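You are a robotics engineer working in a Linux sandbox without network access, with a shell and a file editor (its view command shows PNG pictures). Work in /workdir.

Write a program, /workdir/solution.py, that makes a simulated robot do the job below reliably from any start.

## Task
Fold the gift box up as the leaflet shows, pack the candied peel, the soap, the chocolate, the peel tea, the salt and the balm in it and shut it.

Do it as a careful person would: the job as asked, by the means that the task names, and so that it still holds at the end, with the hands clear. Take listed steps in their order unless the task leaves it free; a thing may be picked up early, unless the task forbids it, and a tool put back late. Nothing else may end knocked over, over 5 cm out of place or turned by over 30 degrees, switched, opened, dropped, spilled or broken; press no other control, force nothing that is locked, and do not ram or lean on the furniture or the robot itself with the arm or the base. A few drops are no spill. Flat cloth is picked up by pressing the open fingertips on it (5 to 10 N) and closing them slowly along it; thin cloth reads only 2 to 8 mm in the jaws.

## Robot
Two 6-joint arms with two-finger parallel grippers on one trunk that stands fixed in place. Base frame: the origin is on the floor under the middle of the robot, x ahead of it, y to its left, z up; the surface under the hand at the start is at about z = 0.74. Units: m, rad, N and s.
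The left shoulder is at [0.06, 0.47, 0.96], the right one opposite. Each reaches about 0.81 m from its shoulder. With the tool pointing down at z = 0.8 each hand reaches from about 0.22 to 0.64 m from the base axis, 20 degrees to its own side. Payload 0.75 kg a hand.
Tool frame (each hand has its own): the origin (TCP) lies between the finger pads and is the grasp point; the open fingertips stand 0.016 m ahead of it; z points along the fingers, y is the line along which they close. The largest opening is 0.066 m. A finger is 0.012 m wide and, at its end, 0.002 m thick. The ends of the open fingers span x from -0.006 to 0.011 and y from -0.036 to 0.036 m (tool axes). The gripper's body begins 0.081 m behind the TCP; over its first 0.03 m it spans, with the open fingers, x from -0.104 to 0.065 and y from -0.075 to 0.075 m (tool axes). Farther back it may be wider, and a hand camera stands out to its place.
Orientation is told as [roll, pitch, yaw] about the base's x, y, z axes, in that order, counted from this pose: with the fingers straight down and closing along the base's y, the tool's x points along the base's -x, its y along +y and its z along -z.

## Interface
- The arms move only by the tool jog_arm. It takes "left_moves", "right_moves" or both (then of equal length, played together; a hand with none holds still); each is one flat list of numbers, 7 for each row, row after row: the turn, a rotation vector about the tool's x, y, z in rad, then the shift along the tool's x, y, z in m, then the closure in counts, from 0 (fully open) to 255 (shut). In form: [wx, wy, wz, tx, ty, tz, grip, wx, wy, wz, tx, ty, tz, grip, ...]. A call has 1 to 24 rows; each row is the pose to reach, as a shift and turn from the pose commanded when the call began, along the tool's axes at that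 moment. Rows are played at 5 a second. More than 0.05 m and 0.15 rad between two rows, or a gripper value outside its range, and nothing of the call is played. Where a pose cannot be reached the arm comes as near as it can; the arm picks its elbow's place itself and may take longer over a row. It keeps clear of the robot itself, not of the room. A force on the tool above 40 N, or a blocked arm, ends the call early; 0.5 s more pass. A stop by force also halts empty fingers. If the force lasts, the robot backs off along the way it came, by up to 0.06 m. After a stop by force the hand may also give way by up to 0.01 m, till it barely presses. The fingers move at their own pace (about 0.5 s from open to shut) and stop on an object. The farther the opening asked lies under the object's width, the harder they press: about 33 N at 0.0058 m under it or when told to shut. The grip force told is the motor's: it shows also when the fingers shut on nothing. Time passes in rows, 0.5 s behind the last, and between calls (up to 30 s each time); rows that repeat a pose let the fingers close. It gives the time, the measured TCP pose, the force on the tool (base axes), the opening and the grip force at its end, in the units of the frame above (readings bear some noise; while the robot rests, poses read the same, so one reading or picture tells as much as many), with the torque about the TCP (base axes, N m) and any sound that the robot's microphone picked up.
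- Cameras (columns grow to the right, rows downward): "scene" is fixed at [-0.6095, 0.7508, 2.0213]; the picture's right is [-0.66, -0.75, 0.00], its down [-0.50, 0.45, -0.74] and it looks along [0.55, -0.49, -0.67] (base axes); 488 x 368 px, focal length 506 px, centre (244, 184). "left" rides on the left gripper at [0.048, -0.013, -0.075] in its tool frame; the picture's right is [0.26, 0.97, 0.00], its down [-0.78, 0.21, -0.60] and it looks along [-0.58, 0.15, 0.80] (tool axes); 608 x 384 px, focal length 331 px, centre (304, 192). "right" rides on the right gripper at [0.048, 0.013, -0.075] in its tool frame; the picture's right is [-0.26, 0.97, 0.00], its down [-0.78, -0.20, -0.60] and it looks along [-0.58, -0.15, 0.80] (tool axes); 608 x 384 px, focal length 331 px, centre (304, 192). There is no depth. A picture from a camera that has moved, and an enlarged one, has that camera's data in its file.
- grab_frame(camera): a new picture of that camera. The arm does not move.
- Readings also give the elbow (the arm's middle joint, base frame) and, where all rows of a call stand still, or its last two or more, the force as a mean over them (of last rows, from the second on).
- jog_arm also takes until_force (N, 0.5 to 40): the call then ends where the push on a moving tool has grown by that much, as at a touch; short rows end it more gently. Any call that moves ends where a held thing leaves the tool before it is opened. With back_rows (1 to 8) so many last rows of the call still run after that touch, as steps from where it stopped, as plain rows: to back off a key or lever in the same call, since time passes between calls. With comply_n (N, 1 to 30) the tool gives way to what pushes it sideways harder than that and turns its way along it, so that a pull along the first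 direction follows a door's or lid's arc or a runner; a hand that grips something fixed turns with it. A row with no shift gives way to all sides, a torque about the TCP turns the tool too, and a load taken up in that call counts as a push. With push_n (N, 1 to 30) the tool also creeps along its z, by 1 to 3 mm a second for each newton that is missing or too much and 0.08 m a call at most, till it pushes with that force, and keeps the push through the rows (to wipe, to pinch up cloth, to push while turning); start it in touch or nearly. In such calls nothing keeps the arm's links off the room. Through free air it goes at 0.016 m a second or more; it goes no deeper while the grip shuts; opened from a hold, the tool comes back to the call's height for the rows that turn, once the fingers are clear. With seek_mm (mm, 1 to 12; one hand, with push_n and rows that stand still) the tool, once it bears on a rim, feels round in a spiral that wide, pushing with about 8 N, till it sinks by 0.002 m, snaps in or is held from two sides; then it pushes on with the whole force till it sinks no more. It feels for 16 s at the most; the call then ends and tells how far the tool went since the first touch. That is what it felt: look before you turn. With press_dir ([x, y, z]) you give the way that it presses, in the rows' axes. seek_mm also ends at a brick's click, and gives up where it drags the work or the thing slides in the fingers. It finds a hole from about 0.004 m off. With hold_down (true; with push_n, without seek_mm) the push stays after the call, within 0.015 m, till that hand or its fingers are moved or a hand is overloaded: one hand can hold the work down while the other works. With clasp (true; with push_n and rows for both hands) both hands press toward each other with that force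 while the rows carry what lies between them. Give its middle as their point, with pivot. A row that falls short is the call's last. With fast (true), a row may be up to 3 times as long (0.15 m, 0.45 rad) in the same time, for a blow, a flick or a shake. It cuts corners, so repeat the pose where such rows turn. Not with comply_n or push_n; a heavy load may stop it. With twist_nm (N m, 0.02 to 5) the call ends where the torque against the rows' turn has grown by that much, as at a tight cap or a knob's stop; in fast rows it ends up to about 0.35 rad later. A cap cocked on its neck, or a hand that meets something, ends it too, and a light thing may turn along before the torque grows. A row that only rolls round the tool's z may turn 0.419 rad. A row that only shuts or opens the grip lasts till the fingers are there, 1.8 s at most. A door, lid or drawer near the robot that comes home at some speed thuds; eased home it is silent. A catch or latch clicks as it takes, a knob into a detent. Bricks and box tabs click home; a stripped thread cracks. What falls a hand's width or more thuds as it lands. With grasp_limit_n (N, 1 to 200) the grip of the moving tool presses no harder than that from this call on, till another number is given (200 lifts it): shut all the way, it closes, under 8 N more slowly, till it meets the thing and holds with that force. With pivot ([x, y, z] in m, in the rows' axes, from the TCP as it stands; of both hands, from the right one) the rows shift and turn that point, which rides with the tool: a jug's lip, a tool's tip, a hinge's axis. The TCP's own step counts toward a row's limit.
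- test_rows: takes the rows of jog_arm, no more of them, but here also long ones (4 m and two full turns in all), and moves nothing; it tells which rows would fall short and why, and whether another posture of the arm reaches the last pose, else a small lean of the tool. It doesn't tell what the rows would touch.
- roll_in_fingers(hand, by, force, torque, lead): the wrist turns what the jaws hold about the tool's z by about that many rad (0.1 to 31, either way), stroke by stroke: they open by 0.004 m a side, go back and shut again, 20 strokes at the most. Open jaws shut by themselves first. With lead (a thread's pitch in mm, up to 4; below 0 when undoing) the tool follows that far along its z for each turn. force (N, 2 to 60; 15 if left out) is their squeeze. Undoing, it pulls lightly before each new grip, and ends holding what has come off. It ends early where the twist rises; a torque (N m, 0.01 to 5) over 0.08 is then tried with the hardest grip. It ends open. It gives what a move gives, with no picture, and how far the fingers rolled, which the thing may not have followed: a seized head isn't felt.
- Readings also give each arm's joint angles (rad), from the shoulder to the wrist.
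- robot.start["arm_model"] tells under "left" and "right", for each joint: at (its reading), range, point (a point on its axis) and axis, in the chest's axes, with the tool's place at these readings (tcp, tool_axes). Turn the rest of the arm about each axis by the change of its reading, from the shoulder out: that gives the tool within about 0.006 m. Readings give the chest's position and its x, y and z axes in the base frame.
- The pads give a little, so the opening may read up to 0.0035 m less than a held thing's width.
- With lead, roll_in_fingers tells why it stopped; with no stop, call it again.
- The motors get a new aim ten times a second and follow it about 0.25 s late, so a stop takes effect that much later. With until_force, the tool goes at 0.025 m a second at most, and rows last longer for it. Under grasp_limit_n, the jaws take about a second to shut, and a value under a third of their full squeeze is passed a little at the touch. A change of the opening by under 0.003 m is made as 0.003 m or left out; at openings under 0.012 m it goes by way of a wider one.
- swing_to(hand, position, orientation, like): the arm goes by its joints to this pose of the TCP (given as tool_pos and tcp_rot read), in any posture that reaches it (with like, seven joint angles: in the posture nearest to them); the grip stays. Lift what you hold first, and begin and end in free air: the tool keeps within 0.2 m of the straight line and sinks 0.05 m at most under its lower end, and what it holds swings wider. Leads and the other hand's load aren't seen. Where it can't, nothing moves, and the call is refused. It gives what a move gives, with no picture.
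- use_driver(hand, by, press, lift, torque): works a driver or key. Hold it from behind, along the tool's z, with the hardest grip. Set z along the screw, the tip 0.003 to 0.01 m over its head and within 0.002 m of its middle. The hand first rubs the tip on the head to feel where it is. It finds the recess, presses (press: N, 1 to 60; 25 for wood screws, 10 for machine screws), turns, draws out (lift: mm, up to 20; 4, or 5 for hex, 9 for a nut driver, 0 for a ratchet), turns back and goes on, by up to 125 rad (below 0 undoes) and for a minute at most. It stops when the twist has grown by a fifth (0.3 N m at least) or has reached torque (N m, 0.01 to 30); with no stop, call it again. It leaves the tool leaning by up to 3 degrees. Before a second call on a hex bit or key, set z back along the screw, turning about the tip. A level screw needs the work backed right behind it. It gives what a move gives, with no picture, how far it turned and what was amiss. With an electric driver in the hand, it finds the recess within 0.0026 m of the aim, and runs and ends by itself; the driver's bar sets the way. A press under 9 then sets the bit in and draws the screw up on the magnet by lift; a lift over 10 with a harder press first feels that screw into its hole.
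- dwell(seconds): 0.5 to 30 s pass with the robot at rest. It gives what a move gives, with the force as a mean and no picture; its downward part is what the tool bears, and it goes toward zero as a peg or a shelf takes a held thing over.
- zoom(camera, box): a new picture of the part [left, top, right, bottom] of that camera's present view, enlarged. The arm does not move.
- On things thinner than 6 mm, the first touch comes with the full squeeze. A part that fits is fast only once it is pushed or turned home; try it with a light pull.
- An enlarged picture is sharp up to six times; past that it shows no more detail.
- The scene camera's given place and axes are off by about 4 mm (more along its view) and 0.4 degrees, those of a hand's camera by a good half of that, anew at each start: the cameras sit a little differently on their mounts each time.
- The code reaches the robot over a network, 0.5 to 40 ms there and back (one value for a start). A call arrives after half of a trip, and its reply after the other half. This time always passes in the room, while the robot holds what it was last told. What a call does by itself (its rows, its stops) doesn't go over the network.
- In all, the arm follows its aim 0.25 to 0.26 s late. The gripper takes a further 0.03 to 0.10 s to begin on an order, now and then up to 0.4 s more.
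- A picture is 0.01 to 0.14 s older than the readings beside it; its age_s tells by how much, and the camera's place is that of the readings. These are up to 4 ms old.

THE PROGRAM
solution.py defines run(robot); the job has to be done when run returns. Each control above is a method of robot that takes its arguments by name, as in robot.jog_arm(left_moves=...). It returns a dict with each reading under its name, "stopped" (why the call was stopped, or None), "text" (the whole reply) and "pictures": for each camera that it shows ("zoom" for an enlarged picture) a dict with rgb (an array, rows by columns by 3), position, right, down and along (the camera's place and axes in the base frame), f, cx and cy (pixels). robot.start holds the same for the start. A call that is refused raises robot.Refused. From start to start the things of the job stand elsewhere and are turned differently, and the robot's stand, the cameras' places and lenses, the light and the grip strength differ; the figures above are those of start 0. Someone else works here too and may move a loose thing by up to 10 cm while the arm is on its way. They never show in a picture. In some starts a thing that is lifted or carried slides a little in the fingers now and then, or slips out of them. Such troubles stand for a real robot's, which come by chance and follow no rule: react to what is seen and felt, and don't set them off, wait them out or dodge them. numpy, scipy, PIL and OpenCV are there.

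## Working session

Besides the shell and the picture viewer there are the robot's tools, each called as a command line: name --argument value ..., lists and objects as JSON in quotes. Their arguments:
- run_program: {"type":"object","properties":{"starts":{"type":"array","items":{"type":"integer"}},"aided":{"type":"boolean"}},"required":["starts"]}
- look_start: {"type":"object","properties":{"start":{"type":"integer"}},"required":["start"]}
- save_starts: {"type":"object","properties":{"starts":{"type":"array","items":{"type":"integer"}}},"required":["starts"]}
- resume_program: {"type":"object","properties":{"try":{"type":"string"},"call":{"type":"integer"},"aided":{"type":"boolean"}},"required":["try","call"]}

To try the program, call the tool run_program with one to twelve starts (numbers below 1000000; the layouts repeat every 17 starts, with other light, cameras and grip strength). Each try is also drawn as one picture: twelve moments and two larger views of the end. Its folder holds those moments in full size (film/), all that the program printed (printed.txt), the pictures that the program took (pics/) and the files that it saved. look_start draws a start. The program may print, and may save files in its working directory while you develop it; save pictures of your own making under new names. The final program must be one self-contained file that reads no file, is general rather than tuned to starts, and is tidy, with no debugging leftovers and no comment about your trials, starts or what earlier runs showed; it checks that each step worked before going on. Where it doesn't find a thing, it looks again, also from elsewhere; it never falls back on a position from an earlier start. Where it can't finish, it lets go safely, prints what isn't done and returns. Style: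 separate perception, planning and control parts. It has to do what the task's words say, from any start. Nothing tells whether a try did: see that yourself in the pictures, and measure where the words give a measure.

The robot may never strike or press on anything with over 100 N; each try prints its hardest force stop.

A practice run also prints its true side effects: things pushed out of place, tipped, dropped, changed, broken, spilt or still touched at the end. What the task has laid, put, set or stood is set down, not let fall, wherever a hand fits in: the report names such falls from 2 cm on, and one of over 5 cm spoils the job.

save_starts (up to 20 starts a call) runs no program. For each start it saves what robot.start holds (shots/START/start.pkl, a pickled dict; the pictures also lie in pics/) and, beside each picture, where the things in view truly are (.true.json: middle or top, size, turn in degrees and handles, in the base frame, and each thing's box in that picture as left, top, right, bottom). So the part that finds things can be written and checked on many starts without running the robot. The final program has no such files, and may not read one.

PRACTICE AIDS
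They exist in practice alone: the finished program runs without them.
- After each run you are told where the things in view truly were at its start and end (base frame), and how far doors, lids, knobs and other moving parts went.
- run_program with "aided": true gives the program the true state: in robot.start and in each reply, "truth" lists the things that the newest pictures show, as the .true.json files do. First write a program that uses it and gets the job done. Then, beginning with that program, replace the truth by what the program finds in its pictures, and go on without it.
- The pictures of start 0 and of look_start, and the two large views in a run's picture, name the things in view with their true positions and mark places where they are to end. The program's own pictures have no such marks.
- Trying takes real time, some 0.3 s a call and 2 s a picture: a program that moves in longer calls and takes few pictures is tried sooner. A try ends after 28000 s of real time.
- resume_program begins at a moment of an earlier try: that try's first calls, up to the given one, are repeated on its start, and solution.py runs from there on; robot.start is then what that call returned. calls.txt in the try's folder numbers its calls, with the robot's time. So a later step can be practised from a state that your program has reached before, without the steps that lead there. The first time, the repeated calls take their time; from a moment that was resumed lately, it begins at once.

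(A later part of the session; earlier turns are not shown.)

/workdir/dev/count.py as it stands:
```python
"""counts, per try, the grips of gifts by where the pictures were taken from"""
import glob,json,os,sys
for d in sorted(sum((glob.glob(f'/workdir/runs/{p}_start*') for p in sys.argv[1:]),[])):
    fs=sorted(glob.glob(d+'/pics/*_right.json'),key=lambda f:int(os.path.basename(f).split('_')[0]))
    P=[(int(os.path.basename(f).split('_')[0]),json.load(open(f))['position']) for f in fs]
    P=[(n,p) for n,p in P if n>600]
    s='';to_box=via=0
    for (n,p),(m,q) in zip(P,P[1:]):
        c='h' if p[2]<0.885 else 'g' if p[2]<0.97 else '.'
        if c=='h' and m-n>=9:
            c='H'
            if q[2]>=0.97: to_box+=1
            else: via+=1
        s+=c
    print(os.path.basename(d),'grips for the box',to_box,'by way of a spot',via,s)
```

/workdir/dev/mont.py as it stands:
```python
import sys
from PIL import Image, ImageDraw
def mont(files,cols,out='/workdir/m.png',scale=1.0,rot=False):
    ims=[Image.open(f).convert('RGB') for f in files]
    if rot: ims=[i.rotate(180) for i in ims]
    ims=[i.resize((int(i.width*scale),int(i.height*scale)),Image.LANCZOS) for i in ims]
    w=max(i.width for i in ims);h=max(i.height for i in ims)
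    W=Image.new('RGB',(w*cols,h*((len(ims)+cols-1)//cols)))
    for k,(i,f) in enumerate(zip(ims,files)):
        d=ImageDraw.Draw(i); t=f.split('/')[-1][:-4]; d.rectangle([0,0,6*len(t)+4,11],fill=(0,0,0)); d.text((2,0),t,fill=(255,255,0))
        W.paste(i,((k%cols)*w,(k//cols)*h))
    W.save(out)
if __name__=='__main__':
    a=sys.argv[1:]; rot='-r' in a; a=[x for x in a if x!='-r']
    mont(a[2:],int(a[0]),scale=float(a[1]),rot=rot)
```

```bash
cd /workdir && python3 dev/mont.py 3 0.6 $(for s in 452118 452119 452122; do ls runs/131_start$s/pics/*.png | sort -V | tail -3 | head -1; done; for s in 452118 452119 452122; do ls runs/131_start$s/pics/*.png | sort -V | tail -1; done); python3 dev/count.py 131; cmp solution.py dev/final_v11.py && cmp solution.py runs/131_start452124/solution.py && echo same
```

```text
131_start452113 grips for the box 6 by way of a spot 1 ....gH.gH.hHgH.gH.gH.gH..
131_start452114 grips for the box 6 by way of a spot 0 ....gH.gH.gH.gH.gH.hH..
131_start452115 grips for the box 6 by way of a spot 1 .....gH..gH...hHgH...gH...gH...gH....
131_start452116 grips for the box 6 by way of a spot 0 ......gH.gH.hH.gH.gH.gH..
131_start452117 grips for the box 6 by way of a spot 0 ......gH.gH.ghggg.......gH.gH.gH.gH..
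131_start452118 grips for the box 8 by way of a spot 0 ....gH.gH.gH.gH.gH.........gH.gH...........gH..
131_start452119 grips for the box 6 by way of a spot 0 .....gH.gH.gH.gH.gH.hH..
131_start452120 grips for the box 6 by way of a spot 0 .....gH.gH.gH.gH.gH.gH..
131_start452121 grips for the box 6 by way of a spot 0 ......gH.gH.gH.gH..gH.hH..
131_start452122 grips for the box 6 by way of a spot 1 ....gH.gH.hHgH.gH.gH.gH..
131_start452123 grips for the box 6 by way of a spot 1 ......gH.ghggg......gH.gH.gH.gH.hHgH..
131_start452124 grips for the box 6 by way of a spot 0 .....gH.gH.gH.gH.gH.gH..
same
```

View /workdir/m.png

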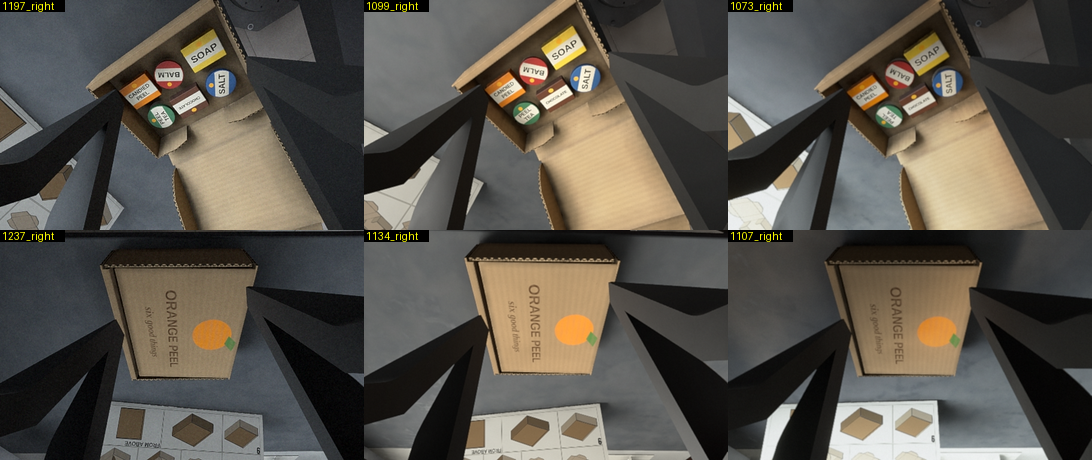

